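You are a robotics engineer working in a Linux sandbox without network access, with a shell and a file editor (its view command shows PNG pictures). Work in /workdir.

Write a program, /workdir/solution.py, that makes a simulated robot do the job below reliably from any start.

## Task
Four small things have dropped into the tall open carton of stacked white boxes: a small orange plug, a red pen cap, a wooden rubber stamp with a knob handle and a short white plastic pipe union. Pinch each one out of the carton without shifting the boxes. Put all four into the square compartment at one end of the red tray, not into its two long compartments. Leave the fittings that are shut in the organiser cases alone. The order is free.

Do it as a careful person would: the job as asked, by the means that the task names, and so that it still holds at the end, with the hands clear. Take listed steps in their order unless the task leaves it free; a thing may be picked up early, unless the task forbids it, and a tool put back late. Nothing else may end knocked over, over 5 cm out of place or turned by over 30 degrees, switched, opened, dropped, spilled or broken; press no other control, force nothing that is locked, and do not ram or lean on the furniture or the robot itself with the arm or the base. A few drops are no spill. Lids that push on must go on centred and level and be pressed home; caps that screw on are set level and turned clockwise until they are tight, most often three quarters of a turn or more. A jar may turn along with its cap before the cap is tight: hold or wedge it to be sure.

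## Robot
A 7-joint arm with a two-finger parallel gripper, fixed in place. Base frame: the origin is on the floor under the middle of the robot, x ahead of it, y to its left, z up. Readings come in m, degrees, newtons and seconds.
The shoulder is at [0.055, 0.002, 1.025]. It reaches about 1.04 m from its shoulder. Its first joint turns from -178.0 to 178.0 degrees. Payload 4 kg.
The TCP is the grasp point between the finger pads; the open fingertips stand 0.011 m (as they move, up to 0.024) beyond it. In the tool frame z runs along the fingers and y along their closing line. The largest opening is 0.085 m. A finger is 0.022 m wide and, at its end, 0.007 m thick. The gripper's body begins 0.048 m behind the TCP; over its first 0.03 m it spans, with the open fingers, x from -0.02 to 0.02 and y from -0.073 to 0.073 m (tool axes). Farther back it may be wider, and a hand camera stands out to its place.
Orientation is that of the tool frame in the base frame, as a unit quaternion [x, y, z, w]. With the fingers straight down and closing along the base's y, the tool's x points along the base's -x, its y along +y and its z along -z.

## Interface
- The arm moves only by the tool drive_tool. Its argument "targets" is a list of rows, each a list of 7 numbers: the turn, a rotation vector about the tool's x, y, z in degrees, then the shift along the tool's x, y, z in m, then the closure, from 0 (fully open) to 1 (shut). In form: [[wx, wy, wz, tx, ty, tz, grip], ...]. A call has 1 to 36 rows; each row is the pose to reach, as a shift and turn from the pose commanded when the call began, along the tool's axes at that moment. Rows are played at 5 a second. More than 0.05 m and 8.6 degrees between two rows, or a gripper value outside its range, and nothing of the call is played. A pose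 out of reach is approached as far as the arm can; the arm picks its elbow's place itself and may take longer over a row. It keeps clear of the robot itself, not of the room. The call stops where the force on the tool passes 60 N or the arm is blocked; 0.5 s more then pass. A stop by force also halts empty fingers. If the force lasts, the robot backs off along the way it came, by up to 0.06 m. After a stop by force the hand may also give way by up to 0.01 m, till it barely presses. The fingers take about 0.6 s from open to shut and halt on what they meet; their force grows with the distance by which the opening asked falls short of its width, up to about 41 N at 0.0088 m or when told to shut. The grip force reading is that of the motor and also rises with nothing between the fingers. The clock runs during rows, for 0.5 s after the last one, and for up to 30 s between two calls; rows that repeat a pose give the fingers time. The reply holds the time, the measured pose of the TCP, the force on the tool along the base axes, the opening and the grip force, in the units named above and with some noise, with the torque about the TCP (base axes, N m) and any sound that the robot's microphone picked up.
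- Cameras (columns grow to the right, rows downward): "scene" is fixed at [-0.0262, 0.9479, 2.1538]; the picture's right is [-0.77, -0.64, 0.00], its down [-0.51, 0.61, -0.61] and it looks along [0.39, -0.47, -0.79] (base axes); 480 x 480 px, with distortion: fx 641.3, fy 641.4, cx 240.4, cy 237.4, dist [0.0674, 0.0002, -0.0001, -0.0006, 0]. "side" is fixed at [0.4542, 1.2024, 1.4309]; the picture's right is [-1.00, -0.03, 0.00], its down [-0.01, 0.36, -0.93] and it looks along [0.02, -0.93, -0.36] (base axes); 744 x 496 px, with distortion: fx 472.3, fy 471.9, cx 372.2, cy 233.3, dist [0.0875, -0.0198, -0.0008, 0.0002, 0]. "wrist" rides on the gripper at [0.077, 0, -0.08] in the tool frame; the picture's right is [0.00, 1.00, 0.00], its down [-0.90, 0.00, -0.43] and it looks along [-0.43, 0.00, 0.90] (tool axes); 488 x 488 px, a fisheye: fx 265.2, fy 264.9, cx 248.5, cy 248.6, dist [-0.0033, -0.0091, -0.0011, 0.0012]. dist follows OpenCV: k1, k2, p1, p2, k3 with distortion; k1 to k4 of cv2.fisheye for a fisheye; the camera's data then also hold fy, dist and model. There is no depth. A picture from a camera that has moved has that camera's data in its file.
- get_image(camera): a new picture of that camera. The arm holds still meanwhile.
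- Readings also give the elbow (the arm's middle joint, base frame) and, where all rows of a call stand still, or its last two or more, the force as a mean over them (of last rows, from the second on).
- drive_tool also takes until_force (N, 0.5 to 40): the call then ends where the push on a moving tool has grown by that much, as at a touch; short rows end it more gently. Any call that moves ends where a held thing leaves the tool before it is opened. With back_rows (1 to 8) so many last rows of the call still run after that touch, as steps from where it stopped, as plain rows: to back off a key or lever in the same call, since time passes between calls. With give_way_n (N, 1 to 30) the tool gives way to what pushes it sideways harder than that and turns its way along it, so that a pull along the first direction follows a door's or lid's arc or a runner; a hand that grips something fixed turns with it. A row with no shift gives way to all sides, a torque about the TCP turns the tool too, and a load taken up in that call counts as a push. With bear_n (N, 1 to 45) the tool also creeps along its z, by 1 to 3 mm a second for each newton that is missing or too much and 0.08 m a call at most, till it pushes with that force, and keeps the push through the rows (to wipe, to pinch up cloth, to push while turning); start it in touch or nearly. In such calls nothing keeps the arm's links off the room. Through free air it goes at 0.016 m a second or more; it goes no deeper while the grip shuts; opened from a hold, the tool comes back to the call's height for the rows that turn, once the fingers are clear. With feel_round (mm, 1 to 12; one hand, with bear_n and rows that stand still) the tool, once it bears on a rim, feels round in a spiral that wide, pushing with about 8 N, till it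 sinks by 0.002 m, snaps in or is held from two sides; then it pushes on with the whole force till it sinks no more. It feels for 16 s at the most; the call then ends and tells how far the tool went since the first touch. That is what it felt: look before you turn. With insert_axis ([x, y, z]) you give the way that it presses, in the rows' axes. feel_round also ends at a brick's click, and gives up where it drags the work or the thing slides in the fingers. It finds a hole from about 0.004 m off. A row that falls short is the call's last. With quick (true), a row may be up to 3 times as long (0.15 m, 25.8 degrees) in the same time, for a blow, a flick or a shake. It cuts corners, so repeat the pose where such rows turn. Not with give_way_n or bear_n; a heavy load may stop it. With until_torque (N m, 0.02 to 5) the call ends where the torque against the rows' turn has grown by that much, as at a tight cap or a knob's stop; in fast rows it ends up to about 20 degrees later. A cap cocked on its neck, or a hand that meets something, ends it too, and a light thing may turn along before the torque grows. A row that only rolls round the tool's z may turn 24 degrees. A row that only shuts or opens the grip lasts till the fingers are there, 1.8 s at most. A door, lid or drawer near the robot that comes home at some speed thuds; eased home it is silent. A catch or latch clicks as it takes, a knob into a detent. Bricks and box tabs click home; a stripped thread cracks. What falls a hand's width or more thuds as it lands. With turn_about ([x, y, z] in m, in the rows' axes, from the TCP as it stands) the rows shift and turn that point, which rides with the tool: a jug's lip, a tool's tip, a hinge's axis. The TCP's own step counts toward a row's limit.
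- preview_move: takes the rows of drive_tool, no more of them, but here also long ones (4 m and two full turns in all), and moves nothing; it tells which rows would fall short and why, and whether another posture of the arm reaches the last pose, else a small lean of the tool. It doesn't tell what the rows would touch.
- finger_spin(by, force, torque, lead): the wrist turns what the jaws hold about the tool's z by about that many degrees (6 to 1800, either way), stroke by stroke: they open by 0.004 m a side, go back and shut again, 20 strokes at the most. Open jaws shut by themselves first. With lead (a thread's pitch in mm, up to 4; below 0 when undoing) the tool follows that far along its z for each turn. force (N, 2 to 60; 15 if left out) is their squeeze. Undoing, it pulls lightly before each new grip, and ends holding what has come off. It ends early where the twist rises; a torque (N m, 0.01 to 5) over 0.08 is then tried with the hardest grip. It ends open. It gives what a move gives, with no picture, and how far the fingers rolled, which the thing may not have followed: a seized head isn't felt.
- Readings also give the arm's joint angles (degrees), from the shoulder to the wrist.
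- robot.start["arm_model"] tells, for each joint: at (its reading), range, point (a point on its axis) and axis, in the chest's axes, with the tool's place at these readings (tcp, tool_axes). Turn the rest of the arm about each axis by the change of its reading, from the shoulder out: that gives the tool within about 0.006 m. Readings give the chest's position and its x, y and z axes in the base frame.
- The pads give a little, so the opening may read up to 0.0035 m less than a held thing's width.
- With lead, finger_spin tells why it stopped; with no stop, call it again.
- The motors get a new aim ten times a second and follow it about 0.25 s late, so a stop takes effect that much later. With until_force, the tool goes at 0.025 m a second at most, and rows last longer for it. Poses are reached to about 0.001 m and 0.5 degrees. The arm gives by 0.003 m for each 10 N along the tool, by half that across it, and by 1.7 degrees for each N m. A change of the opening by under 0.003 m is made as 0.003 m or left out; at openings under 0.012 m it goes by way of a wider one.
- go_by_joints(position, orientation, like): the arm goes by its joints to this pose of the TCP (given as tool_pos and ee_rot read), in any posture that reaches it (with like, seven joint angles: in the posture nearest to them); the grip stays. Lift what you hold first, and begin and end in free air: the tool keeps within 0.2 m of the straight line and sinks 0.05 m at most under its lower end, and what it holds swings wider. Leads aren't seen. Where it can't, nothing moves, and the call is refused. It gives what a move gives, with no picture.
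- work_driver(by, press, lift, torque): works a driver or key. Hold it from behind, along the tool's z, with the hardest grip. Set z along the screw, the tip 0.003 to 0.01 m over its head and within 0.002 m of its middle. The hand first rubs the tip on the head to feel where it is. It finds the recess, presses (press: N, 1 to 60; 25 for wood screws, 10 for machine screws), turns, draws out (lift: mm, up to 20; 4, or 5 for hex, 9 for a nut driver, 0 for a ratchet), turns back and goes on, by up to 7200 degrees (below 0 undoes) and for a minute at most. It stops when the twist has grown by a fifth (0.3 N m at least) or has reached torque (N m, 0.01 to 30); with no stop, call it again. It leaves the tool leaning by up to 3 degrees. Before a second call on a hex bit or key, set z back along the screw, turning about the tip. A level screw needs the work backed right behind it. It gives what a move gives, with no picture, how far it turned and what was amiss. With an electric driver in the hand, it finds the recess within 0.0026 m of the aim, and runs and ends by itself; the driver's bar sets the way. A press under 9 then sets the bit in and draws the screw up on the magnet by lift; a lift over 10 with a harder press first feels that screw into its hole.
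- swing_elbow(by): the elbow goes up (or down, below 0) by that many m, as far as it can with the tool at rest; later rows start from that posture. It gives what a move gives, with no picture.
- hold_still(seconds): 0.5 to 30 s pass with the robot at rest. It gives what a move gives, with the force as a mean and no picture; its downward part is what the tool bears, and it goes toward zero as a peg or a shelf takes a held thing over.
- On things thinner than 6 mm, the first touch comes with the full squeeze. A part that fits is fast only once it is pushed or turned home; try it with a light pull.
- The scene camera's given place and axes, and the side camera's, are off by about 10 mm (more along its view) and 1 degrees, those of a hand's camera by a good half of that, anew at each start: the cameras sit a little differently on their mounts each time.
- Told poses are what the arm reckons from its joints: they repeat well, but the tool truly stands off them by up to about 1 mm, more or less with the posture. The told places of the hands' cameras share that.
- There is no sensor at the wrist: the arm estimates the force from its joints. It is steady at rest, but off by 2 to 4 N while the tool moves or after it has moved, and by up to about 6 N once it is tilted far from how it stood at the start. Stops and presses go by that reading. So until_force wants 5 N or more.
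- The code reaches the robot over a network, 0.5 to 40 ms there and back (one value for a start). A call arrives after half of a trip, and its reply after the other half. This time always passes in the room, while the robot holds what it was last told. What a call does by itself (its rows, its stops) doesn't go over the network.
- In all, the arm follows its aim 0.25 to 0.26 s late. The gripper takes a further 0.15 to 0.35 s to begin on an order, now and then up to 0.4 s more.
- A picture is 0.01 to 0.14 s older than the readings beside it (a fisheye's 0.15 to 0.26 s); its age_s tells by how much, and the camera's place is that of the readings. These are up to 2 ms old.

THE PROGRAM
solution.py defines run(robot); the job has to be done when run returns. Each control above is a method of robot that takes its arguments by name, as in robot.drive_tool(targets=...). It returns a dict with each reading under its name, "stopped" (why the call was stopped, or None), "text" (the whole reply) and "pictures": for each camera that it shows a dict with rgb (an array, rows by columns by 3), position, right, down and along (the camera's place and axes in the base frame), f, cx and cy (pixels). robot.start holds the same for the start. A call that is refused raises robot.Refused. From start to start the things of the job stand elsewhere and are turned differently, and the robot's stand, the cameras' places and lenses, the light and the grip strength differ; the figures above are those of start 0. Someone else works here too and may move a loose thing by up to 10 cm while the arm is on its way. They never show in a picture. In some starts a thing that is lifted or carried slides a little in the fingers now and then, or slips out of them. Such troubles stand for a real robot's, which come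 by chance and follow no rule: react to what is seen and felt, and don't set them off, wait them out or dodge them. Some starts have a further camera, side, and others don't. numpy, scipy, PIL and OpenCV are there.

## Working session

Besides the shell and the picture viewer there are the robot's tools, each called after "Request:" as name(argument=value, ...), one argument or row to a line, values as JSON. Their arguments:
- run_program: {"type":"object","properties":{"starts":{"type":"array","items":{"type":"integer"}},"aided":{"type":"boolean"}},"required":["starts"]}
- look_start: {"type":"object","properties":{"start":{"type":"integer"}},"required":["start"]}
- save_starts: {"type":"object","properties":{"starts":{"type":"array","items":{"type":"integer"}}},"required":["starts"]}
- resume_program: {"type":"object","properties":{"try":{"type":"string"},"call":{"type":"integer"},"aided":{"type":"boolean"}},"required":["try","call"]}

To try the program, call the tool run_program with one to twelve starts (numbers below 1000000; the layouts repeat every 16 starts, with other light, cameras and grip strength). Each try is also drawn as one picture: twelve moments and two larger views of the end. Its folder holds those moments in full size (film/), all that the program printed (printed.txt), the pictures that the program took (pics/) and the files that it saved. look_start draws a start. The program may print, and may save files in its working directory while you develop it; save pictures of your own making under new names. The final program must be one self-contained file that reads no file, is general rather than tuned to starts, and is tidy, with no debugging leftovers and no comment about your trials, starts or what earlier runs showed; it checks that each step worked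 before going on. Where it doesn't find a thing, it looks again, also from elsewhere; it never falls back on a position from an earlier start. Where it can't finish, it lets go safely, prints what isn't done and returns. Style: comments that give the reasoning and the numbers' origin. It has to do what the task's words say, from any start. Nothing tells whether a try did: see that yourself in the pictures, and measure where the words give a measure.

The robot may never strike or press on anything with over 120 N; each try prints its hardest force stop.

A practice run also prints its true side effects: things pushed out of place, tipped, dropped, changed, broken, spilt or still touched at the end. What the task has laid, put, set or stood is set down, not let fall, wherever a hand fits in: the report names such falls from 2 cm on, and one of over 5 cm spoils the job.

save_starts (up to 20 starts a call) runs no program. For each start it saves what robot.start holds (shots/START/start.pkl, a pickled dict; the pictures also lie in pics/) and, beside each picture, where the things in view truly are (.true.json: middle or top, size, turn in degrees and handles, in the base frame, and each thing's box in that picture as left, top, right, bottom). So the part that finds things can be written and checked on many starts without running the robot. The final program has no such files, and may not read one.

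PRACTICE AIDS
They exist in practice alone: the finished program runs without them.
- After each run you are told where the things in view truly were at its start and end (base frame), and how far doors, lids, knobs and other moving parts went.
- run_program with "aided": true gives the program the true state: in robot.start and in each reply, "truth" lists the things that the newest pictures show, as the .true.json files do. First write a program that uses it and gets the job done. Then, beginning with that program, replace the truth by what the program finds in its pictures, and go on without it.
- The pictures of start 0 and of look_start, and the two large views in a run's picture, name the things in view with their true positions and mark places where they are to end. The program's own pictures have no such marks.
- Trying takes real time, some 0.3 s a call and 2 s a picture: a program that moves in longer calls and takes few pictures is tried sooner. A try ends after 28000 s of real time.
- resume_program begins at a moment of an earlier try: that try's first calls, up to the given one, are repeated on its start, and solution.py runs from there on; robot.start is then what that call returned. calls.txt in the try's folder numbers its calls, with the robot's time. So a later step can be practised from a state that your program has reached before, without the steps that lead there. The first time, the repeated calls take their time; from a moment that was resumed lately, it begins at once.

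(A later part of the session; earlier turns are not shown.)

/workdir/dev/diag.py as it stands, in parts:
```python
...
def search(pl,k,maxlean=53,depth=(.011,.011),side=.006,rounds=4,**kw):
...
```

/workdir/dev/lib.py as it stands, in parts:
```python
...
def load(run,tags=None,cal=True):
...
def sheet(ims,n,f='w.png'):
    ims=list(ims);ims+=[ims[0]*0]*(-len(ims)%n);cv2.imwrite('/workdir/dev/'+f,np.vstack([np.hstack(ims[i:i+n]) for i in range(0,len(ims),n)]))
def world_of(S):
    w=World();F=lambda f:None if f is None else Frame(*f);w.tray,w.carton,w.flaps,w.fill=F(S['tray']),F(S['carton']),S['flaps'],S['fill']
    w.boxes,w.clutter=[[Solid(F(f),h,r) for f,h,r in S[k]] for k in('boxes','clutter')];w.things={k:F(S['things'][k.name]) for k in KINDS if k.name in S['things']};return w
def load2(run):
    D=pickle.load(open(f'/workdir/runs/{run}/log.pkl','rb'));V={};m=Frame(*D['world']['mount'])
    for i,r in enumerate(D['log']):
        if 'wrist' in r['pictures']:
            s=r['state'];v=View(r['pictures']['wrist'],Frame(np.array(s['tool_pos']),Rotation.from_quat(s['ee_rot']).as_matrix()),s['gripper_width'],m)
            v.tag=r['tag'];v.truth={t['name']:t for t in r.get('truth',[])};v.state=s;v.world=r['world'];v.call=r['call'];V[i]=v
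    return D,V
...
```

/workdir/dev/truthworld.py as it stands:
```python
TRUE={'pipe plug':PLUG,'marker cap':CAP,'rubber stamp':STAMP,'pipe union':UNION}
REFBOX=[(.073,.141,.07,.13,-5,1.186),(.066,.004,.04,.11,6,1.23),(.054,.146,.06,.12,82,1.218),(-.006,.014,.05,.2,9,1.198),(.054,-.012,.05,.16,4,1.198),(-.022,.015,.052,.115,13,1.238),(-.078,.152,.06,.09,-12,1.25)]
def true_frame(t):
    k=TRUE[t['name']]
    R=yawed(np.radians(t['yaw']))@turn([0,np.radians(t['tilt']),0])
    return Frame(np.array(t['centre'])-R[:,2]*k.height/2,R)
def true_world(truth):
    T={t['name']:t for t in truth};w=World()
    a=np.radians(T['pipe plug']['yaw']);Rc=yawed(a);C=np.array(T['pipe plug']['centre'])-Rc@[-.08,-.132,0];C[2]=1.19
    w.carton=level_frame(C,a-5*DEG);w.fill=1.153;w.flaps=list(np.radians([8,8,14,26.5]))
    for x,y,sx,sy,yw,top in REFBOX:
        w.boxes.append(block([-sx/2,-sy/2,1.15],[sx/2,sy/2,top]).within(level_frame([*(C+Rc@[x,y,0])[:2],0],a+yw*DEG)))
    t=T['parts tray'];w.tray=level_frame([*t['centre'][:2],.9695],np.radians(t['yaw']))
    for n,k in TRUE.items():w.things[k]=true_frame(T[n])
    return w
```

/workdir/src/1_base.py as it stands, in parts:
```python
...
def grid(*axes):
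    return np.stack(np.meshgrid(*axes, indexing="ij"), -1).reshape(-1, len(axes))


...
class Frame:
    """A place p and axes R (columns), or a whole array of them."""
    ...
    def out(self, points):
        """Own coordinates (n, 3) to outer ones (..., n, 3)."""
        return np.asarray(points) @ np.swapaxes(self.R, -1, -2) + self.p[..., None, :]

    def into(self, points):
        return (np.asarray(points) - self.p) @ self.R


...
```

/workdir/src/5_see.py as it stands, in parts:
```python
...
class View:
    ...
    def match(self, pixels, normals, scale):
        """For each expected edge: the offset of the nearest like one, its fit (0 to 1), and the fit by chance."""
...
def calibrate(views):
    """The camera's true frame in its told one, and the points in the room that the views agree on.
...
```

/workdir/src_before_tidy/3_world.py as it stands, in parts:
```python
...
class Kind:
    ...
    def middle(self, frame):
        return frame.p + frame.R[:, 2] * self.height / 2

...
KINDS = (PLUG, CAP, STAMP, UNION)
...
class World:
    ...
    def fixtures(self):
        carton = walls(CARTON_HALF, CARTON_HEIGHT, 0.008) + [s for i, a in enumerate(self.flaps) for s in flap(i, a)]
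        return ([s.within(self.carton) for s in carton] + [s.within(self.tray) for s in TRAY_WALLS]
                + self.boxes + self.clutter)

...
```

Request:
run_program(
  starts=[64,65,66,69,70,73,77],
  aided=true,
)

```text
start 64: the program ran to its end; ended at 933 s after 381 calls; force stops 0; side effects: pipe union on the floor; marker/cap was dropped, not set down; pipe union was dropped, not set down; picture: runs/011_start64/film.png
truly, at the start (base frame, m): pipe plug middle [0.601, 0.389, 1.163], turned -135.0 degrees; parts tray middle [0.419, 0.523, 0.926], turned 55.0 degrees; rubber stamp middle [0.477, 0.279, 1.192], turned -45.0 degrees; marker cap middle [0.506, 0.342, 1.174], turned -135.0 degrees; pipe union middle [0.676, 0.355, 1.193], turned 95.0 degrees; right tall carton flap middle [0.526, 0.145, 1.117], turned to 262.0 degrees (shut 0.0, open 190.0); diode box middle [0.594, 0.189, 1.212], turned -129.0 degrees; relay box middle [0.591, 0.209, 1.176], turned -131.0 degrees; hose kit box middle [0.521, 0.278, 1.108], turned -140.0 degrees; hose kit box middle [0.655, 0.117, 1.11], turned -140.0 degrees; breaker box middle [0.686, 0.088, 1.171], turned -140.0 degrees; lamp box middle [0.703, 0.098, 1.202], turned -53.0 degrees; level sender box middle [0.652, 0.234, 1.177], turned -126.0 degrees; tall carton middle [0.638, 0.239, 1.035], turned -135.0 degrees; solenoid box middle [0.664, 0.244, 1.218], turned -122.0 degrees; front tall carton flap middle [0.475, 0.43, 1.117], turned to 243.5 degrees (shut 0.0, open 190.0)
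truly, at the end (base frame, m): pipe plug middle [0.503, 0.659, 0.896], turned -89.0 degrees; parts tray middle [0.419, 0.523, 0.926], turned 55.0 degrees; rubber stamp middle [0.447, 0.612, 0.925], turned -57.0 degrees; marker cap middle [0.491, 0.628, 0.895], turned -57.0 degrees; pipe union middle [0.262, 0.384, 0.022], turned 153.0 degrees; front tall carton flap middle [0.475, 0.43, 1.117], turned to 243.7 degrees (shut 0.0, open 190.0); right taped organiser latch middle [0.617, 0.784, 0.969], turned to -0.0 degrees (shut 0.0, open 75.0); hose kit box middle [0.62, 0.361, 1.108], turned -140.0 degrees; right flat organiser latch middle [0.587, 0.784, 0.892], turned to -0.0 degrees (shut 0.0, open 75.0); hose kit box middle [0.521, 0.278, 1.108], turned -140.0 degrees; hose barb middle [0.708, 0.697, 0.926], turned -116.0 degrees; hex nut middle [0.716, 0.636, 0.87], turned -133.0 degrees
truly, parts that move: right tall carton flap turns from 0 (shut) to 190 (open) degrees: 262 at the start, 262 to 262 on the way, 262 at the end; front tall carton flap turns from 0 (shut) to 190 (open) degrees: 243.5 at the start, 243.5 to 243.7 on the way, 243.7 at the end; left tall carton flap turns from 0 (shut) to 190 (open) degrees: 256 at the start, 256 to 256.1 on the way, 256.1 at the end; back tall carton flap turns from 0 (shut) to 190 (open) degrees: 262 at the start, 262 to 262 on the way, 262 at the end; right taped organiser latch turns from 0 (shut) to 75 (open) degrees: -0 at the start, -0 to -0 on the way, -0 at the end; right grey organiser latch turns from 0 (shut) to 75 (open) degrees: -0 at the start, -0 to -0 on the way, -0 at the end; right flat organiser latch turns from 0 (shut) to 75 (open) degrees: -0 at the start, -0 to -0 on the way, -0 at the end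; taped organiser lid turns from 0 (shut) to 115 (open) degrees: 2.3 at the start, 2.3 to 2.3 on the way, 2.3 at the end
the orange plug slipped; looking again
the orange plug slipped; looking again
the red pen cap slipped; looking again
the rubber stamp slipped; looking again
the pipe union slipped; looking again
the pipe union wasn't found; looking again
the pipe union wasn't found; looking again
Not in the square compartment: pipe union

start 65: the program ran to its end; ended at 995 s after 410 calls; force stops 0; side effects: marker/cap was dropped, not set down; case f cap was dropped, not set down; picture: runs/011_start65/film.png
truly, at the start (base frame, m): pipe plug middle [0.672, 0.318, 1.163], turned -135.0 degrees; parts tray middle [0.453, 0.552, 0.926], turned -135.0 degrees; rubber stamp middle [0.548, 0.209, 1.192], turned -45.0 degrees; marker cap middle [0.577, 0.271, 1.174], turned -135.0 degrees; pipe union middle [0.75, 0.267, 1.193], turned 146.0 degrees; right tall carton flap middle [0.596, 0.075, 1.117], turned to 262.0 degrees (shut 0.0, open 190.0); hose kit box middle [0.591, 0.207, 1.108], turned -140.0 degrees; relay box middle [0.662, 0.138, 1.176], turned -131.0 degrees; diode box middle [0.664, 0.118, 1.212], turned -129.0 degrees; hose kit box middle [0.726, 0.046, 1.11], turned -140.0 degrees; breaker box middle [0.757, 0.017, 1.171], turned -140.0 degrees; level sender box middle [0.723, 0.164, 1.177], turned -126.0 degrees; tall carton middle [0.709, 0.168, 1.035], turned -135.0 degrees; front tall carton flap middle [0.545, 0.359, 1.117], turned to 243.5 degrees (shut 0.0, open 190.0); lamp box middle [0.774, 0.028, 1.202], turned -53.0 degrees; solenoid box middle [0.735, 0.173, 1.218], turned -122.0 degrees
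truly, at the end (base frame, m): pipe plug middle [0.339, 0.519, 0.901], turned 45.0 degrees; parts tray middle [0.453, 0.552, 0.926], turned -135.0 degrees; rubber stamp middle [0.344, 0.493, 0.91], turned 40.0 degrees; marker cap middle [0.58, 0.411, 0.89], turned 65.0 degrees; pipe union middle [0.394, 0.471, 0.926], turned 159.0 degrees; front tall carton flap middle [0.546, 0.359, 1.117], turned to 243.7 degrees (shut 0.0, open 190.0); hose kit box middle [0.591, 0.208, 1.108], turned -140.0 degrees; right taped organiser latch middle [0.688, 0.714, 0.969], turned to -0.0 degrees (shut 0.0, open 75.0)
truly, parts that move: right tall carton flap turns from 0 (shut) to 190 (open) degrees: 262 at the start, 262 to 262 on the way, 262 at the end; front tall carton flap turns from 0 (shut) to 190 (open) degrees: 243.5 at the start, 243.5 to 243.7 on the way, 243.7 at the end; left tall carton flap turns from 0 (shut) to 190 (open) degrees: 256 at the start, 256 to 256.1 on the way, 256.1 at the end; back tall carton flap turns from 0 (shut) to 190 (open) degrees: 262 at the start, 262 to 262 on the way, 262 at the end; right taped organiser latch turns from 0 (shut) to 75 (open) degrees: -0 at the start, -0 to -0 on the way, -0 at the end; right flat organiser latch turns from 0 (shut) to 75 (open) degrees: -0 at the start, -0 to -0 on the way, -0 at the end; right slim organiser latch turns from 0 (shut) to 75 (open) degrees: -0 at the start, -0 to -0 on the way, -0 at the end; right grey organiser latch turns from 0 (shut) to 75 (open) degrees: -0 at the start, -0 to -0 on the way, -0 at the end
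the orange plug slipped; looking again
the orange plug slipped; looking again
the red pen cap slipped; looking again
no clear way for the hand; looking again
no clear way for the hand; looking again
the rubber stamp slipped; looking again
the rubber stamp slipped; looking again
the pipe union slipped; looking again
the orange plug wasn't found; looking again
no clear way for the hand; looking again
no clear way for the hand; looking again
no clear way for the hand; looking again
Not in the square compartment: orange plug, red pen cap

start 66: the program ran to its end; ended at 1025 s after 452 calls; force stops 0; side effects: pipe union on the floor; stamp was dropped, not set down; picture: runs/011_start66/film.png
truly, at the start (base frame, m): pipe plug middle [0.65, -0.15, 1.163], turned -180.0 degrees; parts tray middle [0.642, 0.165, 0.926], turned -4.0 degrees; rubber stamp middle [0.494, -0.116, 1.192], turned -173.0 degrees; marker cap middle [0.55, -0.116, 1.174], turned -180.0 degrees; pipe union middle [0.672, -0.314, 1.196], turned -50.0 degrees; front tall carton flap middle [0.59, -0.032, 1.117], turned to 243.5 degrees (shut 0.0, open 190.0); hose kit box middle [0.515, -0.172, 1.108], turned 175.0 degrees; hose kit box middle [0.644, -0.183, 1.108], turned 175.0 degrees; right tall carton flap middle [0.424, -0.269, 1.117], turned to 262.0 degrees (shut 0.0, open 190.0); relay box middle [0.516, -0.27, 1.176], turned -176.0 degrees; diode box middle [0.503, -0.286, 1.212], turned -174.0 degrees; level sender box middle [0.577, -0.296, 1.177], turned -171.0 degrees; tall carton middle [0.57, -0.282, 1.035], turned -180.0 degrees
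truly, at the end (base frame, m): pipe plug middle [0.795, 0.151, 0.896], turned 177.0 degrees; parts tray middle [0.643, 0.168, 0.926], turned -4.0 degrees; rubber stamp middle [0.776, 0.029, 0.897], turned 53.0 degrees; marker cap middle [0.746, 0.164, 0.907], turned -158.0 degrees; pipe union middle [0.725, -0.083, 0.022], turned -114.0 degrees; front tall carton flap middle [0.589, -0.032, 1.117], turned to 243.7 degrees (shut 0.0, open 190.0); right taped organiser latch middle [0.941, 0.118, 0.969], turned to -0.0 degrees (shut 0.0, open 75.0); right flat organiser latch middle [0.92, 0.139, 0.892], turned to -0.0 degrees (shut 0.0, open 75.0); hose barb middle [0.943, -0.008, 0.926], turned -161.0 degrees; hose kit box middle [0.644, -0.183, 1.108], turned 175.0 degrees; drain plug middle [0.934, -0.06, 0.926], turned -163.0 degrees; fuses box middle [1.05, 0.23, 0.871], turned 180.0 degrees; hex nut middle [0.906, -0.057, 0.87], turned -178.0 degrees; hose kit box middle [0.515, -0.172, 1.108], turned 175.0 degrees
truly, parts that move: front tall carton flap turns from 0 (shut) to 190 (open) degrees: 243.5 at the start, 243.5 to 243.7 on the way, 243.7 at the end; right tall carton flap turns from 0 (shut) to 190 (open) degrees: 262 at the start, 262 to 262 on the way, 262 at the end; left tall carton flap turns from 0 (shut) to 190 (open) degrees: 256 at the start, 256 to 256.1 on the way, 256.1 at the end; right taped organiser latch turns from 0 (shut) to 75 (open) degrees: -0 at the start, -0 to -0 on the way, -0 at the end; right grey organiser latch turns from 0 (shut) to 75 (open) degrees: -0 at the start, -0 to -0 on the way, -0 at the end; right scuffed organiser latch turns from 0 (shut) to 75 (open) degrees: -0 at the start, -0 to -0 on the way, -0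 at the end; right flat organiser latch turns from 0 (shut) to 75 (open) degrees: -0 at the start, -0 to -0 on the way, -0 at the end; taped organiser lid turns from 0 (shut) to 115 (open) degrees: 2.3 at the start, 2.3 to 2.3 on the way, 2.3 at the end
the orange plug slipped; looking again
the red pen cap slipped; looking again
the rubber stamp slipped; looking again
no clear grasp for the rubber stamp; looking again
no clear grasp for the rubber stamp; looking again
the pipe union slipped; looking again
no clear grasp for the pipe union; looking again
no clear grasp for the pipe union; looking again
no clear grasp for the rubber stamp; looking again
no clear grasp for the rubber stamp; looking again
no clear grasp for the rubber stamp; looking again
no clear grasp for the pipe union; looking again
no clear grasp for the pipe union; looking again
the pipe union has gone from its place; looking again
Not in the square compartment: rubber stamp, pipe union

start 69: the program ran to its end; ended at 336 s after 142 calls; force stops 1, the hardest at 80 N; side effects: case b was pushed out of place; case b lid is still touched; marker/cap was dropped, not set down; case f cap was dropped, not set down; picture: runs/011_start69/film.png
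truly, at the start (base frame, m): pipe plug middle [0.566, 0.283, 1.163], turned -45.0 degrees; parts tray middle [0.332, 0.064, 0.926], turned -45.0 degrees; rubber stamp middle [0.675, 0.159, 1.192], turned 45.0 degrees; marker cap middle [0.613, 0.188, 1.174], turned -45.0 degrees; pipe union middle [0.627, 0.389, 1.193], turned 70.0 degrees; front tall carton flap middle [0.525, 0.156, 1.117], turned to 243.5 degrees (shut 0.0, open 190.0); hose kit box middle [0.677, 0.202, 1.108], turned -50.0 degrees; deck light box middle [0.677, 0.202, 1.019], turned -50.0 degrees; bilge float box middle [0.677, 0.202, 0.93], turned -50.0 degrees; hose kit box middle [0.593, 0.302, 1.108], turned -50.0 degrees; right tall carton flap middle [0.809, 0.207, 1.117], turned to 262.0 degrees (shut 0.0, open 190.0); relay box middle [0.745, 0.273, 1.176], turned -41.0 degrees
truly, at the end (base frame, m): pipe plug middle [0.513, 0.151, 0.892], turned 61.0 degrees; parts tray middle [0.343, 0.049, 0.926], turned -46.0 degrees; rubber stamp middle [0.675, 0.159, 1.192], turned 45.0 degrees; marker cap middle [0.473, 0.161, 0.89], turned 6.0 degrees; pipe union middle [0.627, 0.389, 1.193], turned 70.0 degrees; drain plug middle [0.339, 0.363, 0.926], turned -29.0 degrees; hose barb middle [0.295, 0.333, 0.926], turned -26.0 degrees; right taped organiser latch middle [0.208, 0.243, 0.969], turned to -0.0 degrees (shut 0.0, open 75.0); front tall carton flap middle [0.525, 0.157, 1.117], turned to 243.5 degrees (shut 0.0, open 190.0); hose kit box middle [0.593, 0.302, 1.108], turned -50.0 degrees; taped organiser lid middle [0.236, 0.439, 0.977], turned to 2.3 degrees (shut 0.0, open 115.0); taped organiser middle [0.224, 0.429, 0.939], turned -46.0 degrees; bilge float box middle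 [0.677, 0.202, 0.93], turned -50.0 degrees; deck light box middle [0.677, 0.202, 1.019], turned -50.0 degrees; hose kit box middle [0.677, 0.202, 1.108], turned -50.0 degrees; tall carton middle [0.716, 0.32, 1.035], turned -45.0 degrees
truly, parts that move: front tall carton flap turns from 0 (shut) to 190 (open) degrees: 243.5 at the start, 243.5 to 243.5 on the way, 243.5 at the end; right tall carton flap turns from 0 (shut) to 190 (open) degrees: 262 at the start, 262 to 262 on the way, 262 at the end; right grey organiser latch turns from 0 (shut) to 75 (open) degrees: -0 at the start, -0 to -0 on the way, -0 at the end; left tall carton flap turns from 0 (shut) to 190 (open) degrees: 256 at the start, 256 to 256 on the way, 256 at the end; right scuffed organiser latch turns from 0 (shut) to 75 (open) degrees: -0 at the start, -0 to -0 on the way, -0 at the end; right taped organiser latch turns from 0 (shut) to 75 (open) degrees: -0 at the start, -0 to -0 on the way, -0 at the end; right flat organiser latch turns from 0 (shut) to 75 (open) degrees: -0 at the start, -0 to -0 on the way, -0 at the end; right slim organiser latch turns from 0 (shut) to 75 (open) degrees: -0 at the start, -0 to -0 on the way, -0 at the end
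the orange plug slipped; looking again
no clear way for the hand; looking again
no clear way for the hand; looking again
the red pen cap slipped; looking again
Giving up: the arm was stopped in row 2: the force on the tool passed its limit at 80 N (the readings are from after the stop); the commanded pose is now the measured one
Not in the square compartment: orange plug, red pen cap, rubber stamp, pipe union

start 70: the program ran to its end; ended at 519 s after 232 calls; force stops 0; side effects: marker/cap was dropped, not set down; case f cap was dropped, not set down; picture: runs/011_start70/film.png
truly, at the start (base frame, m): pipe plug middle [0.636, 0.354, 1.163], turned -135.0 degrees; parts tray middle [0.424, 0.525, 0.926], turned -118.0 degrees; rubber stamp middle [0.491, 0.28, 1.192], turned 116.0 degrees; marker cap middle [0.542, 0.307, 1.174], turned -135.0 degrees; pipe union middle [0.736, 0.292, 1.193], turned 8.0 degrees; right tall carton flap middle [0.561, 0.11, 1.117], turned to 262.0 degrees (shut 0.0, open 190.0); hose kit box middle [0.691, 0.081, 1.11], turned -140.0 degrees; tall carton middle [0.673, 0.204, 1.035], turned -135.0 degrees; hose kit box middle [0.556, 0.243, 1.108], turned -140.0 degrees; relay box middle [0.626, 0.174, 1.176], turned -131.0 degrees; breaker box middle [0.721, 0.052, 1.171], turned -140.0 degrees; diode box middle [0.629, 0.154, 1.212], turned -129.0 degrees; lamp box middle [0.739, 0.063, 1.202], turned -53.0 degrees; level sender box middle [0.688, 0.199, 1.177], turned -126.0 degrees; hose kit box middle [0.79, 0.165, 1.11], turned -140.0 degrees; solenoid box middle [0.699, 0.209, 1.218], turned -122.0 degrees
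truly, at the end (base frame, m): pipe plug middle [0.371, 0.437, 0.899], turned 163.0 degrees; parts tray middle [0.424, 0.525, 0.926], turned -118.0 degrees; rubber stamp middle [0.404, 0.409, 0.91], turned 33.0 degrees; marker cap middle [0.407, 0.384, 0.894], turned -9.0 degrees; pipe union middle [0.334, 0.422, 0.926], turned -50.0 degrees; front tall carton flap middle [0.51, 0.394, 1.117], turned to 243.6 degrees (shut 0.0, open 190.0); hose kit box middle [0.656, 0.326, 1.108], turned -140.0 degrees; hose kit box middle [0.556, 0.243, 1.108], turned -140.0 degrees; relay box middle [0.626, 0.174, 1.176], turned -131.0 degrees; level sender box middle [0.688, 0.199, 1.177], turned -126.0 degrees; right taped organiser latch middle [0.653, 0.749, 0.969], turned to -0.0 degrees (shut 0.0, open 75.0); tall carton middle [0.673, 0.204, 1.035], turned -135.0 degrees; solenoid box middle [0.699, 0.209, 1.218], turned -122.0 degrees; diode box middle [0.629, 0.154, 1.212], turned -129.0 degrees; right tall carton flap middle [0.561, 0.11, 1.117], turned to 262.0 degrees (shut 0.0, open 190.0); left tall carton flap middle [0.792, 0.303, 1.114], turned to 256.1 degrees (shut 0.0, open 190.0)
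truly, parts that move: right tall carton flap turns from 0 (shut) to 190 (open) degrees: 262 at the start, 262 to 262 on the way, 262 at the end; front tall carton flap turns from 0 (shut) to 190 (open) degrees: 243.5 at the start, 243.5 to 243.6 on the way, 243.6 at the end; back tall carton flap turns from 0 (shut) to 190 (open) degrees: 262 at the start, 262 to 262 on the way, 262 at the end; left tall carton flap turns from 0 (shut) to 190 (open) degrees: 256 at the start, 256 to 256.1 on the way, 256.1 at the end; right taped organiser latch turns from 0 (shut) to 75 (open) degrees: -0 at the start, -0 to -0 on the way, -0 at the end; right flat organiser latch turns from 0 (shut) to 75 (open) degrees: -0 at the start, -0 to -0 on the way, -0 at the end
the orange plug slipped; looking again
the red pen cap slipped; looking again
the rubber stamp slipped; looking again
the pipe union slipped; looking again
All four things are in the square compartment.

start 73: the program ran to its end; ended at 1376 s after 529 calls; force stops 0; side effects: case f cap on the floor; stamp was dropped, not set down; pipe union was dropped, not set down; marker/cap was dropped, not set down; case f cap was dropped, not set down; picture: runs/011_start73/film.png
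truly, at the start (base frame, m): pipe plug middle [0.354, -0.566, 1.163], turned 135.0 degrees; parts tray middle [0.587, -0.346, 0.926], turned 135.0 degrees; rubber stamp middle [0.271, -0.419, 1.192], turned 166.0 degrees; marker cap middle [0.307, -0.471, 1.174], turned 135.0 degrees; pipe union middle [0.241, -0.702, 1.196], turned -38.0 degrees; front tall carton flap middle [0.394, -0.439, 1.117], turned to 243.5 degrees (shut 0.0, open 190.0)
truly, at the end (base frame, m): pipe plug middle [0.266, -0.54, 0.013], turned 15.0 degrees; parts tray middle [0.59, -0.345, 0.926], turned 134.0 degrees; rubber stamp middle [0.477, -0.262, 0.901], turned 142.0 degrees; marker cap middle [0.409, -0.452, 0.892], turned 177.0 degrees; pipe union middle [0.507, -0.286, 0.927], turned -164.0 degrees; front tall carton flap middle [0.389, -0.443, 1.114], turned to 248.8 degrees (shut 0.0, open 190.0); right taped organiser latch middle [0.749, -0.582, 0.969], turned to -0.0 degrees (shut 0.0, open 75.0); right flat organiser latch middle [0.749, -0.552, 0.892], turned to -0.0 degrees (shut 0.0, open 75.0); hose kit box middle [0.242, -0.485, 1.108], turned 130.0 degrees; hose kit box middle [0.326, -0.585, 1.108], turned 130.0 degrees
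truly, parts that move: front tall carton flap turns from 0 (shut) to 190 (open) degrees: 243.5 at the start, 243.5 to 248.8 on the way, 248.8 at the end; right tall carton flap turns from 0 (shut) to 190 (open) degrees: 262 at the start, 262 to 262 on the way, 262 at the end; left tall carton flap turns from 0 (shut) to 190 (open) degrees: 256 at the start, 256 to 256.1 on the way, 256.1 at the end; back tall carton flap turns from 0 (shut) to 190 (open) degrees: 262 at the start, 262 to 262 on the way, 262 at the end; right grey organiser latch turns from 0 (shut) to 75 (open) degrees: -0 at the start, -0 to -0 on the way, -0 at the end; right taped organiser latch turns from 0 (shut) to 75 (open) degrees: -0 at the start, -0 to -0 on the way, -0 at the end; right flat organiser latch turns from 0 (shut) to 75 (open) degrees: -0 at the start, -0 to -0 on the way, -0 at the end; taped organiser lid turns from 0 (shut) to 115 (open) degrees: 2.3 at the start, 2.3 to 2.3 on the way, 2.3 at the end
the orange plug slipped; looking again
the hand was stopped on its way down to the orange plug; looking again
the fingers didn't shut on the orange plug; looking again
the red pen cap slipped; looking again
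no clear grasp for the red pen cap; looking again
no clear grasp for the red pen cap; looking again
the rubber stamp slipped; looking again
the rubber stamp slipped; looking again
the rubber stamp wasn't found; looking again
the pipe union slipped; looking again
the pipe union slipped; looking again
the rubber stamp wasn't found; looking again
no clear grasp for the red pen cap; looking again
no clear grasp for the red pen cap; looking again
no clear grasp for the red pen cap; looking again
Not in the square compartment: red pen cap, rubber stamp

start 77: the program ran to its end; ended at 950 s after 423 calls; force stops 0; side effects: stamp on the floor; pipe union was dropped, not set down; stamp was dropped, not set down; picture: runs/011_start77/film.png
truly, at the start (base frame, m): pipe plug middle [0.636, 0.354, 1.163], turned -135.0 degrees; parts tray middle [0.434, 0.535, 0.926], turned 58.0 degrees; rubber stamp middle [0.498, 0.264, 1.192], turned 112.0 degrees; marker cap middle [0.542, 0.307, 1.174], turned -135.0 degrees; pipe union middle [0.716, 0.317, 1.193], turned -59.0 degrees; right tall carton flap middle [0.561, 0.11, 1.117], turned to 262.0 degrees (shut 0.0, open 190.0); hose kit box middle [0.556, 0.243, 1.108], turned -140.0 degrees; relay box middle [0.626, 0.174, 1.176], turned -131.0 degrees; diode box middle [0.629, 0.154, 1.212], turned -129.0 degrees; hose kit box middle [0.691, 0.081, 1.11], turned -140.0 degrees; breaker box middle [0.721, 0.052, 1.171], turned -140.0 degrees; level sender box middle [0.688, 0.199, 1.177], turned -126.0 degrees; tall carton middle [0.673, 0.204, 1.035], turned -135.0 degrees; lamp box middle [0.739, 0.063, 1.202], turned -53.0 degrees; solenoid box middle [0.699, 0.209, 1.218], turned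 -122.0 degrees; front tall carton flap middle [0.51, 0.394, 1.117], turned to 243.5 degrees (shut 0.0, open 190.0)
truly, at the end (base frame, m): pipe plug middle [0.486, 0.649, 0.896], turned -11.0 degrees; parts tray middle [0.434, 0.535, 0.926], turned 58.0 degrees; rubber stamp middle [0.518, 0.21, 0.039], turned -56.0 degrees; marker cap middle [0.524, 0.65, 0.894], turned -155.0 degrees; pipe union middle [0.557, 0.48, 0.904], turned 122.0 degrees; front tall carton flap middle [0.518, 0.385, 1.112], turned to 253.7 degrees (shut 0.0, open 190.0); hose kit box middle [0.656, 0.326, 1.108], turned -140.0 degrees; right taped organiser latch middle [0.653, 0.75, 0.969], turned to -0.0 degrees (shut 0.0, open 75.0); hose barb middle [0.744, 0.662, 0.926], turned -116.0 degrees; right flat organiser latch middle [0.623, 0.749, 0.892], turned to -0.0 degrees (shut 0.0, open 75.0); drain plug middle [0.774, 0.619, 0.926], turned -118.0 degrees; hose kit box middle [0.556, 0.242, 1.108], turned -140.0 degrees; hex nut middle [0.751, 0.601, 0.87], turned -133.0 degrees; hose barb middle [0.79, 0.537, 0.874], turned -125.0 degrees; left tall carton flap middle [0.792, 0.303, 1.114], turned to 256.1 degrees (shut 0.0, open 190.0); right slim organiser latch middle [0.852, 0.483, 0.962], turned to -0.0 degrees (shut 0.0, open 75.0)
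truly, parts that move: right tall carton flap turns from 0 (shut) to 190 (open) degrees: 262 at the start, 262 to 262 on the way, 262 at the end; front tall carton flap turns from 0 (shut) to 190 (open) degrees: 243.5 at the start, 243.5 to 253.7 on the way, 253.7 at the end; left tall carton flap turns from 0 (shut) to 190 (open) degrees: 256 at the start, 256 to 256.1 on the way, 256.1 at the end; back tall carton flap turns from 0 (shut) to 190 (open) degrees: 262 at the start, 262 to 262 on the way, 262 at the end; right grey organiser latch turns from 0 (shut) to 75 (open) degrees: -0 at the start, -0 to -0 on the way, -0 at the end; right taped organiser latch turns from 0 (shut) to 75 (open) degrees: -0 at the start, -0 to -0 on the way, -0 at the end; right flat organiser latch turns from 0 (shut) to 75 (open) degrees: -0 at the start, -0 to -0 on the way, -0 at the end; taped organiser lid turns from 0 (shut) to 115 (open) degrees: 2.3 at the start, 2.3 to 2.3 on the way, 2.3 at the end
the orange plug has gone from its place; looking again
the orange plug slipped; looking again
the red pen cap slipped; looking again
the rubber stamp slipped; looking again
the rubber stamp wasn't found; looking again
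the pipe union slipped; looking again
no clear grasp for the pipe union; looking again
no clear grasp for the pipe union; looking again
the rubber stamp wasn't found; looking again
no clear grasp for the pipe union; looking again
no clear grasp for the pipe union; looking again
no clear grasp for the pipe union; looking again
Not in the square compartment: rubber stamp, pipe union
```

```bash
cd /workdir; grep -n -E "^##" runs/011_start69/log.txt | cut -c1-200; tail -42 runs/011_start69/log.txt | cut -c1-210
```

```text
101:#### drop orange plug transit [0.4653 0.1136 1.2604]
105:## the orange plug slipped; looking again
124:## no clear way for the hand; looking again
142:## no clear way for the hand; looking again
159:#### drop red pen cap transit [0.5238 0.0704 1.2664]
163:## the red pen cap slipped; looking again
191:## Giving up: the arm was stopped in row 2: the force on the tool passed its limit at 80 N (the readings are from after the stop); the commanded pose is now the measured one
192:## Not in the square compartment: orange plug, red pen cap, rubber stamp, pipe union
114 picture 35 close_in
      settle red pen cap 1v [0.6131 0.1865 1.1745] up 1.00 moved 0.1 fit 0.56 0.2s
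      settle rubber stamp 1v [0.6767 0.1578 1.1925] up 1.00 moved 0.8 fit 0.39 0.1s
115 pinch drive_tool 5  t 266.5 [0.6108, 0.1853, 1.1991] F [0.1, 0.1, 1.3] w 0.0176 23.1 q [16, 32, -8, 36, 5, 99, -2] 
116 pinch drive_tool 2  t 267.8 [0.6101, 0.1852, 1.2414] F [0.3, -0.1, -0.4] w 0.0176 23.6 q [17, 37, -7, 19, 6, 111, -1] 
      set_down lean 13 twist -40 room 9.0 [ 0.4374 -0.0444  0.9306] merit -0.2 up 1.00
117 deliver go drive_tool 1  t 269.0 [0.6101, 0.185, 1.2668] F [0.3, 1.1, 0.9] w 0.0176 22.8 q [17, 36, -7, 16, 6, 111, -1] 
#### drop red pen cap transit [0.5238 0.0704 1.2664]
118 deliver go drive_tool 10  t 271.5 [0.4873, 0.0212, 1.2651] F [0.8, 0.1, 0.5] w 0.0344 0.1 q [8, 12, 2, 53, 6, 104, -33] 
119 deliver go drive_tool 4  t 273.3 [0.4869, 0.021, 1.2651] F [0.2, 0.3, 1.4] w 0.0088 0.1 q [8, 12, 2, 54, 6, 104, -33] 
120 deliver go arrived hold_still 0  t 274.8 [0.4869, 0.021, 1.2652] F [0.2, 0.4, 1.5] w 0.0088 0.0 q [8, 12, 2, 54, 6, 104, -33] 
## the red pen cap slipped; looking again
121 recover hold_still 0  t 276.8 [0.4869, 0.021, 1.2652] F [0.2, 0.5, 1.4] w 0.0088 0.1 q [8, 12, 2, 54, 6, 104, -33] 
122 hunt look_round tour go swing go_by_joints 0  t 279.6 [0.4572, 0.0203, 1.149] F [0.9, -0.1, 1.1] w 0.0088 0.1 q [4, -4, 1, 96, 0, 66, 0] 
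123 hunt look_round tour go swing hold_still 0  t 280.6 [0.4573, 0.0203, 1.1488] F [0.9, -0.3, 1.1] w 0.0088 0.0 q [4, -4, 1, 96, 0, 66, 0] 
124 hunt look_round tour open_hand drive_tool 5  t 283.0 [0.4573, 0.0203, 1.1489] F [1.0, 0.0, 1.1] w 0.0848 0.0 q [4, -4, 1, 96, 0, 66, 0] 
125 picture 36 hunt look_round tour
126 hunt look_round tour go swing go_by_joints 0  t 285.4 [0.4895, -0.0762, 1.1487] F [-1.2, 1.0, 1.0] w 0.0848 0.2 q [-10, 7, 2, 81, -3, 79, -33] 
127 hunt look_round tour go swing hold_still 0  t 286.4 [0.4894, -0.0758, 1.1491] F [-1.2, 0.8, 0.6] w 0.0848 0.1 q [-10, 7, 2, 81, -3, 79, -33] 
128 picture 37 hunt look_round tour
129 hunt look_round tour go swing go_by_joints 0  t 290.6 [0.4893, 0.1159, 1.1488] F [-0.7, -0.8, 1.5] w 0.0848 0.1 q [14, 9, -3, 78, 3, 81, 33] 
130 hunt look_round tour go swing hold_still 0  t 291.6 [0.4893, 0.1157, 1.149] F [-0.6, -0.7, 1.5] w 0.0848 0.0 q [14, 9, -3, 78, 3, 81, 33] 
131 picture 38 hunt look_round tour
132 hunt look_round tour go swing go_by_joints 0  t 293.6 [0.3614, 0.1159, 1.1491] F [0.1, 1.3, 0.5] w 0.0848 0.0 q [30, -17, -1, 107, 11, 66, 24] 
133 hunt look_round tour go swing hold_still 0  t 294.7 [0.3614, 0.1159, 1.149] F [0.2, 1.4, 0.4] w 0.0848 0.1 q [30, -16, -1, 107, 11, 66, 24] 
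134 picture 39 hunt look_round tour
      settle orange plug 4v [0.5141 0.1515 0.8915] up 1.00 moved 0.5 fit 0.54 0.7s
      settle red pen cap 4v [0.5139 0.1499 0.9025] up 1.00 moved 1.9 fit 0.00 0.1s
      settle red pen cap 4v [0.4753 0.1483 0.9025] up 1.00 moved 4.7 fit 0.35 0.9s
      settle red pen cap 4v [0.4742 0.1561 0.9006] up 0.82 moved 8.3 fit 0.36 1.4s
      settle red pen cap 4v [0.4648 0.1505 0.9108] up 1.00 moved 8.7 fit 0.21 0.6s
      settle red pen cap 4v [0.4732 0.1604 0.8901] up 0.00 moved 0.3 fit 0.61 0.1s
      find_thing red pen cap 0.61 5.9s
      pick red pen cap lean 45 twist 112 room 9.0 w 0.018 span 0.032 away [-0.0565  0.0326  0.0326] 61.6s
135 close_in drive_tool 5  t 326.9 [0.3614, 0.1159, 1.149] F [0.5, 1.5, 0.5] w 0.048 0.1 q [30, -16, -1, 107, 11, 66, 24] 
136 close_in go drive_tool 13  t 330.9 [0.3668, 0.2783, 1.1496] F [-1.5, -1.3, 2.2] w 0.048 0.0 q [52, 19, -28, 83, 49, 102, 55] 
137 close_in go drive_tool 7  t 332.8 [0.3678, 0.2788, 0.9853] F [1.4, 0.4, 8.4] w 0.048 0.2 q [53, 29, -27, 102, 52, 83, 34] 
138 close_in go drive_tool 7  t 334.8 [0.4046, 0.226, 0.9656] F [-7.2, 8.6, 44.8] w 0.048 0.0 q [40, 22, -27, 112, 53, 67, 39] 
139 close_in go drive_tool 5  t 335.7 [0.4053, 0.227, 0.9667] F [0.2, -1.0, 4.8] w 0.048 0.1 q [38, 21, -27, 112, 52, 65, 40] stopped in row 2: the force on the tool passed its limit at 80 N (the readings are f
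## Giving up: the arm was stopped in row 2: the force on the tool passed its limit at 80 N (the readings are from after the stop); the commanded pose is now the measured one
## Not in the square compartment: orange plug, red pen cap, rubber stamp, pipe union
real 602 cpu 138 MB 431
```

View /workdir/runs/011_start69/film.png

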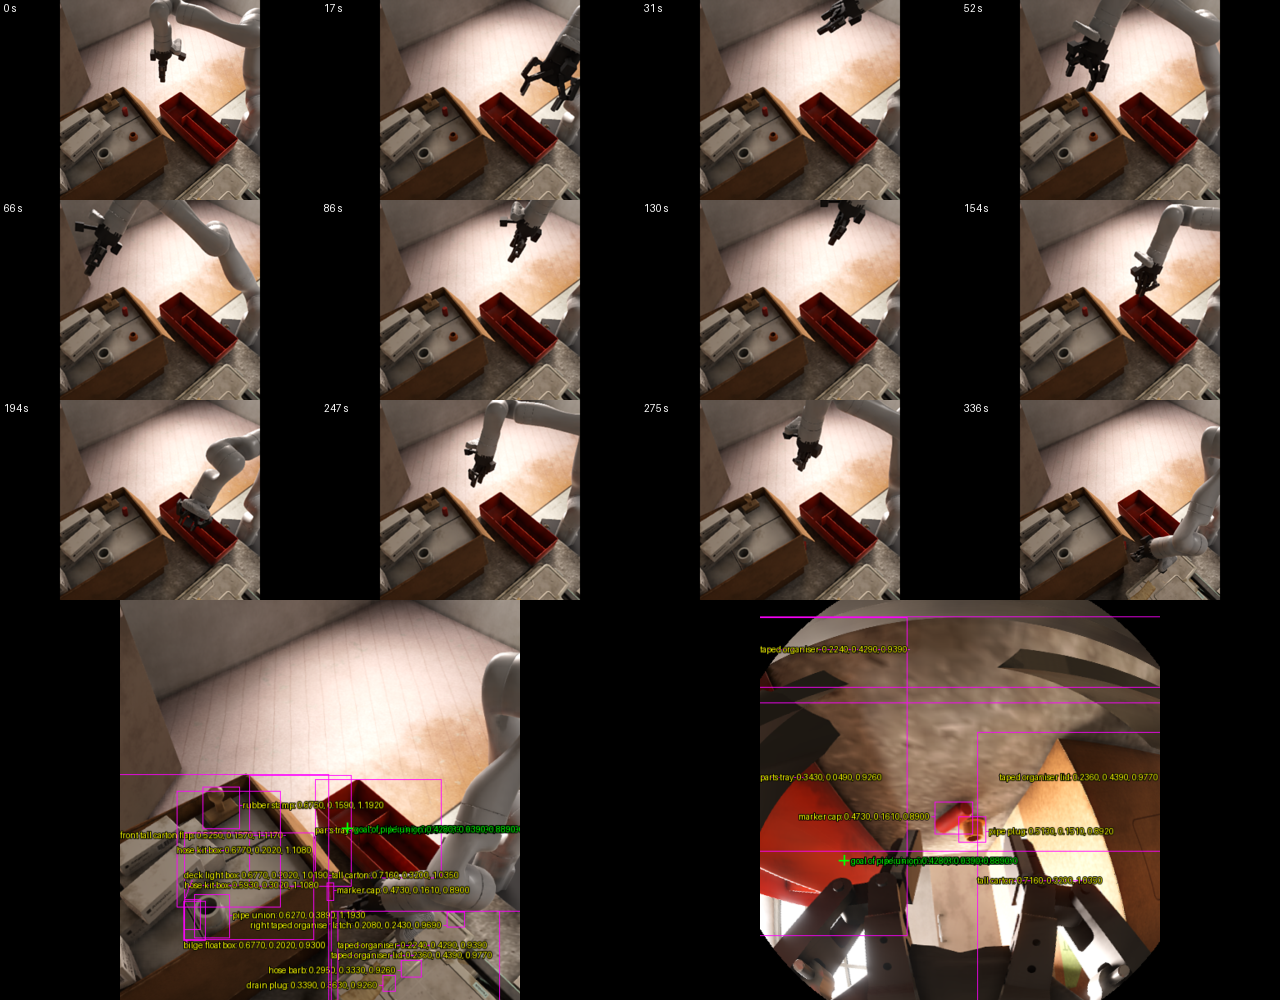

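```bash
cd /workdir/dev; cat > a69.py <<'E'
from lib import *
ims=[]
for run in ('011_start69','011_start65','011_start66'):
    D,V=load2(run);w=world_of(D['world'])
    views=[v for v in V.values() if v.tag.split()[0]=='survey'];m,P=calibrate(views)
    im=np.zeros((560,440,3),np.uint8);sc=440;Q=lambda q:np.c_[(.5+q[:,0])*sc,(.35-q[:,1])*sc].astype(np.int32);c=w.carton
    for p,z in zip(Q(c.into(P)),P[:,2]):
        cv2.circle(im,(int(p[0]),int(p[1])),1,[int(x) for x in cv2.applyColorMap(np.uint8([[np.clip((z-.8)/.3*255,0,255)]]),cv2.COLORMAP_TURBO)[0,0]],-1)
    for b in w.fixtures():
        q=c.into(b.frame.out(grid([-1,1],[-1,1],[-1,1])*b.half));cv2.polylines(im,[cv2.convexHull(Q(q))],True,(255,255,255),1)
    cv2.circle(im,tuple(int(x) for x in Q(c.into(np.array([[.055,0,1]])))[0]),8,(0,0,255),2)
    ims.append(im)
    print(run,w.bench)
    for t in D['log'][-1].get('truth',[]):
        if 'organiser' in t['name'] and 'latch' not in t['name']:print(t['name'],c.into(np.array(t['centre'])).round(3),t['size'])
sheet(ims,3)
E
python a69.py; cat > land.py <<'E'
from lib import *
import re
for run in sorted(os.listdir('../runs')):
    if run[:3] not in sys.argv[1:] or not os.path.exists(f'../runs/{run}/log.pkl'):continue
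    D=pickle.load(open(f'../runs/{run}/log.pkl','rb'));w=world_of(D['world']);L=open(f'../runs/{run}/log.txt').read().split('\n');call=0;sab=False;pos=None
    for l in L:
        if l[:1].isdigit():
            call=int(l.split()[0]);m=re.search(r't [\d.]+ (\[.*?\])',l);pos=np.array(eval(m.group(1))) if m else pos
        if l.startswith('#### drop'):sab=True
        m=re.match(r'## the (.*) slipped',l)
        if m:
            k=[k for k in KINDS if k.name==m.group(1)][0];tn=[a for a,b in TRUE.items() if b is k][0]
            c=next((np.array(t['centre']) for r in D['log'] if r['call']>call for t in r.get('truth',[]) if t['name']==tn),None)
            if c is None:c=next((k.middle(Frame(*r['world']['things'][k.name])) for r in D['log'] if r['call']>call and k.name in r['world']['things']),None)
            f=lambda p:'None' if p is None else f'C{w.carton.into(p)[:2].round(2)} T{w.tray.into(p)[:2].round(2)} z{p[2]:.3f}'
            print(run[4:],'sabo' if sab else 'REAL',k.name[-5:],f(pos),'->',f(c));sab=False
E
python land.py 006 007 008 009 010 011
```

```text
011_start69 0.8815017895871599
011_start65 0.881569779915352
011_start66 0.8816913684171866
start0 REAL  plug C[0.15 0.38] T[ 0.13 -0.01] z1.056 -> C[0.16 0.38] T[ 0.15 -0.01] z0.896
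start10 REAL union C[0.09 0.04] T[-0.1   0.36] z1.279 -> C[0.09 0.02] T[-0.1   0.37] z1.193
start19 REAL  plug C[-0.04  0.45] T[ 0.09 -0.  ] z1.032 -> C[-0.04  0.45] T[ 0.09 -0.01] z0.896
start12 REAL  plug C[ 0.04 -0.43] T[0.09 0.02] z1.263 -> C[ 0.07 -0.49] T[ 0.11 -0.04] z0.899
start12 sabo n cap C[ 0.05 -0.45] T[0.09 0.  ] z1.069 -> C[ 0.07 -0.44] T[0.12 0.01] z0.894
start12 sabo stamp C[ 0.12 -0.47] T[ 0.16 -0.03] z1.159 -> C[ 0.07 -0.44] T[0.12 0.01] z0.901
start12 sabo union C[ 0.01 -0.27] T[0.08 0.18] z1.304 -> C[-0.03 -0.19] T[0.04 0.27] z1.193
start13 sabo n cap C[0.13 0.44] T[ 0.1 -0. ] z0.943 -> C[0.13 0.44] T[ 0.11 -0.  ] z0.894
start13 sabo stamp C[0.11 0.39] T[ 0.07 -0.04] z1.302 -> C[0.21 0.36] T[ 0.16 -0.1 ] z0.912
start13 sabo union C[0.12 0.36] T[ 0.07 -0.08] z1.301 -> C[ 0.18 -0.13] T[-0.02 -0.56] z0.904
start14 sabo n cap C[-0.08  0.37] T[0.13 0.08] z1.260 -> C[-0.05  0.34] T[0.11 0.11] z0.890
start15 sabo  plug C[-0.04  0.44] T[0.09 0.  ] z1.263 -> C[-0.04  0.45] T[ 0.09 -0.01] z0.899
start15 sabo union C[-0.06  0.42] T[0.11 0.02] z0.977 -> C[-0.04  0.43] T[0.09 0.01] z0.907
start18 sabo  plug C[-0.18 -0.46] T[0.15 0.  ] z0.931 -> C[-0.18 -0.46] T[0.15 0.  ] z0.896
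start18 sabo n cap C[-0.13 -0.45] T[ 0.09 -0.01] z1.264 -> C[-0.12 -0.46] T[0.09 0.01] z0.894
start18 sabo union C[-0.12 -0.21] T[ 0.08 -0.24] z1.304 -> C[-0.06 -0.12] T[ 0.02 -0.34] z1.175
start20 sabo n cap C[-0.1   0.45] T[ 0.15 -0.  ] z0.942 -> C[-0.09  0.45] T[ 0.14 -0.01] z0.894
start20 sabo stamp C[-0.09  0.15] T[0.16 0.29] z1.301 -> C[-0.07  0.15] T[0.15 0.29] z1.192
start20 REAL stamp C[-0.08  0.15] T[0.16 0.29] z1.275 -> C[-0.08  0.16] T[0.15 0.29] z1.192
start37 REAL  plug C[-0.01  0.36] T[0.07 0.09] z1.259 -> C[-0.05  0.28] T[0.11 0.17] z0.895
start37 REAL n cap C[-0.09  0.4 ] T[0.14 0.05] z1.264 -> C[-0.05  0.5 ] T[ 0.1  -0.05] z0.894
start64 sabo  plug C[0.06 0.14] T[-0.01 -0.23] z1.262 -> C[0.07 0.14] T[-0.   -0.23] z1.163
start64 REAL  plug C[0.13 0.4 ] T[0.12 0.01] z1.055 -> C[0.17 0.41] T[0.16 0.01] z0.896
start64 sabo n cap C[0.07 0.33] T[ 0.04 -0.04] z1.266 -> C[0.01 0.32] T[-0.01 -0.04] z0.895
start64 sabo stamp C[-0.1   0.14] T[-0.17 -0.19] z1.277 -> C[-0.1   0.14] T[-0.16 -0.19] z1.192
start64 sabo union C[0.12 0.36] T[ 0.1  -0.02] z1.304 -> C[-0.2   0.35] T[-0.2   0.05] z0.022
start65 sabo  plug C[-0.03  0.41] T[0.08 0.05] z1.261 -> C[-0.   0.3] T[0.07 0.15] z0.895
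start65 REAL  plug C[-0.07  0.42] T[0.12 0.02] z1.054 -> C[-0.05  0.5 ] T[ 0.1  -0.05] z0.899
start65 sabo n cap C[-0.04  0.33] T[0.1  0.12] z1.267 -> C[0.06 0.27] T[0.01 0.19] z0.890
start65 sabo stamp C[-0.1   0.14] T[0.18 0.31] z1.302 -> C[-0.04  0.15] T[0.12 0.3 ] z1.168
start65 REAL stamp C[-0.03  0.26] T[0.1  0.19] z1.262 -> C[-0.06  0.19] T[0.13 0.26] z1.177
start65 sabo union C[0.09 0.05] T[-0.    0.41] z1.303 -> C[0.1  0.05] T[-0.02  0.42] z1.193
start66 sabo  plug C[-0.12 -0.12] T[ 0.09 -0.24] z1.261 -> C[-0.11 -0.03] T[ 0.08 -0.34] z1.163
start66 sabo n cap C[ 0.04 -0.07] T[-0.07 -0.29] z1.264 -> C[ 0.03 -0.07] T[-0.07 -0.29] z1.174
start66 sabo stamp C[-0.11 -0.31] T[ 0.08 -0.06] z1.298 -> C[-0.17 -0.24] T[ 0.14 -0.12] z0.897
start66 sabo union C[-0.14 -0.33] T[ 0.11 -0.04] z1.304 -> C[-0.13 -0.12] T[ 0.1  -0.24] z0.022
start69 sabo  plug C[-0.01  0.37] T[0.07 0.08] z1.262 -> C[0.   0.27] T[0.06 0.19] z0.892
start69 sabo n cap C[-0.08  0.37] T[0.14 0.08] z1.265 -> C[0.04 0.29] T[0.03 0.17] z0.890
start70 sabo  plug C[-0.1   0.37] T[ 0.13 -0.01] z1.262 -> C[-0.08  0.37] T[ 0.1 -0. ] z0.899
start70 sabo n cap C[-0.11  0.33] T[0.14 0.02] z1.292 -> C[-0.09  0.31] T[0.13 0.05] z0.894
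start70 sabo stamp C[-0.1   0.24] T[0.17 0.12] z1.303 -> C[-0.07  0.13] T[0.19 0.23] z1.177
start70 sabo union C[0.02 0.15] T[0.09 0.24] z1.302 -> C[0.06 0.08] T[0.08 0.32] z1.193
start73 sabo  plug C[ 0.06 -0.38] T[0.11 0.07] z1.262 -> C[ 0.01 -0.09] T[0.08 0.37] z0.013
start73 sabo n cap C[ 0.05 -0.43] T[0.09 0.03] z1.264 -> C[-0.02 -0.26] T[0.05 0.2 ] z0.892
start73 REAL stamp C[ 0.09 -0.17] T[0.16 0.28] z1.276 -> C[ 0.09 -0.16] T[0.16 0.29] z1.192
start73 sabo stamp C[ 0.09 -0.47] T[ 0.14 -0.01] z1.300 -> C[ 0.09 -0.43] T[0.14 0.02] z0.901
start73 sabo union C[ 0.05 -0.37] T[0.11 0.08] z1.304 -> C[-0.02 -0.42] T[0.03 0.04] z0.926
start73 REAL union C[-0.03 -0.43] T[0.02 0.04] z1.019 -> C[-0.02 -0.42] T[0.03 0.04] z0.926
start77 sabo  plug C[0.04 0.11] T[-0.08 -0.29] z1.237 -> C[0.04 0.1 ] T[-0.08 -0.3 ] z1.163
start77 sabo n cap C[-0.04  0.17] T[-0.14 -0.21] z1.266 -> C[-0.05  0.14] T[-0.16 -0.23] z1.161
start77 sabo stamp C[0.07 0.36] T[ 0.02 -0.06] z1.303 -> C[-0.12  0.11] T[-0.23 -0.25] z0.039
start77 sabo union C[0.11 0.32] T[ 0.05 -0.11] z1.303 -> C[0.09 0.29] T[ 0.02 -0.13] z0.904
```

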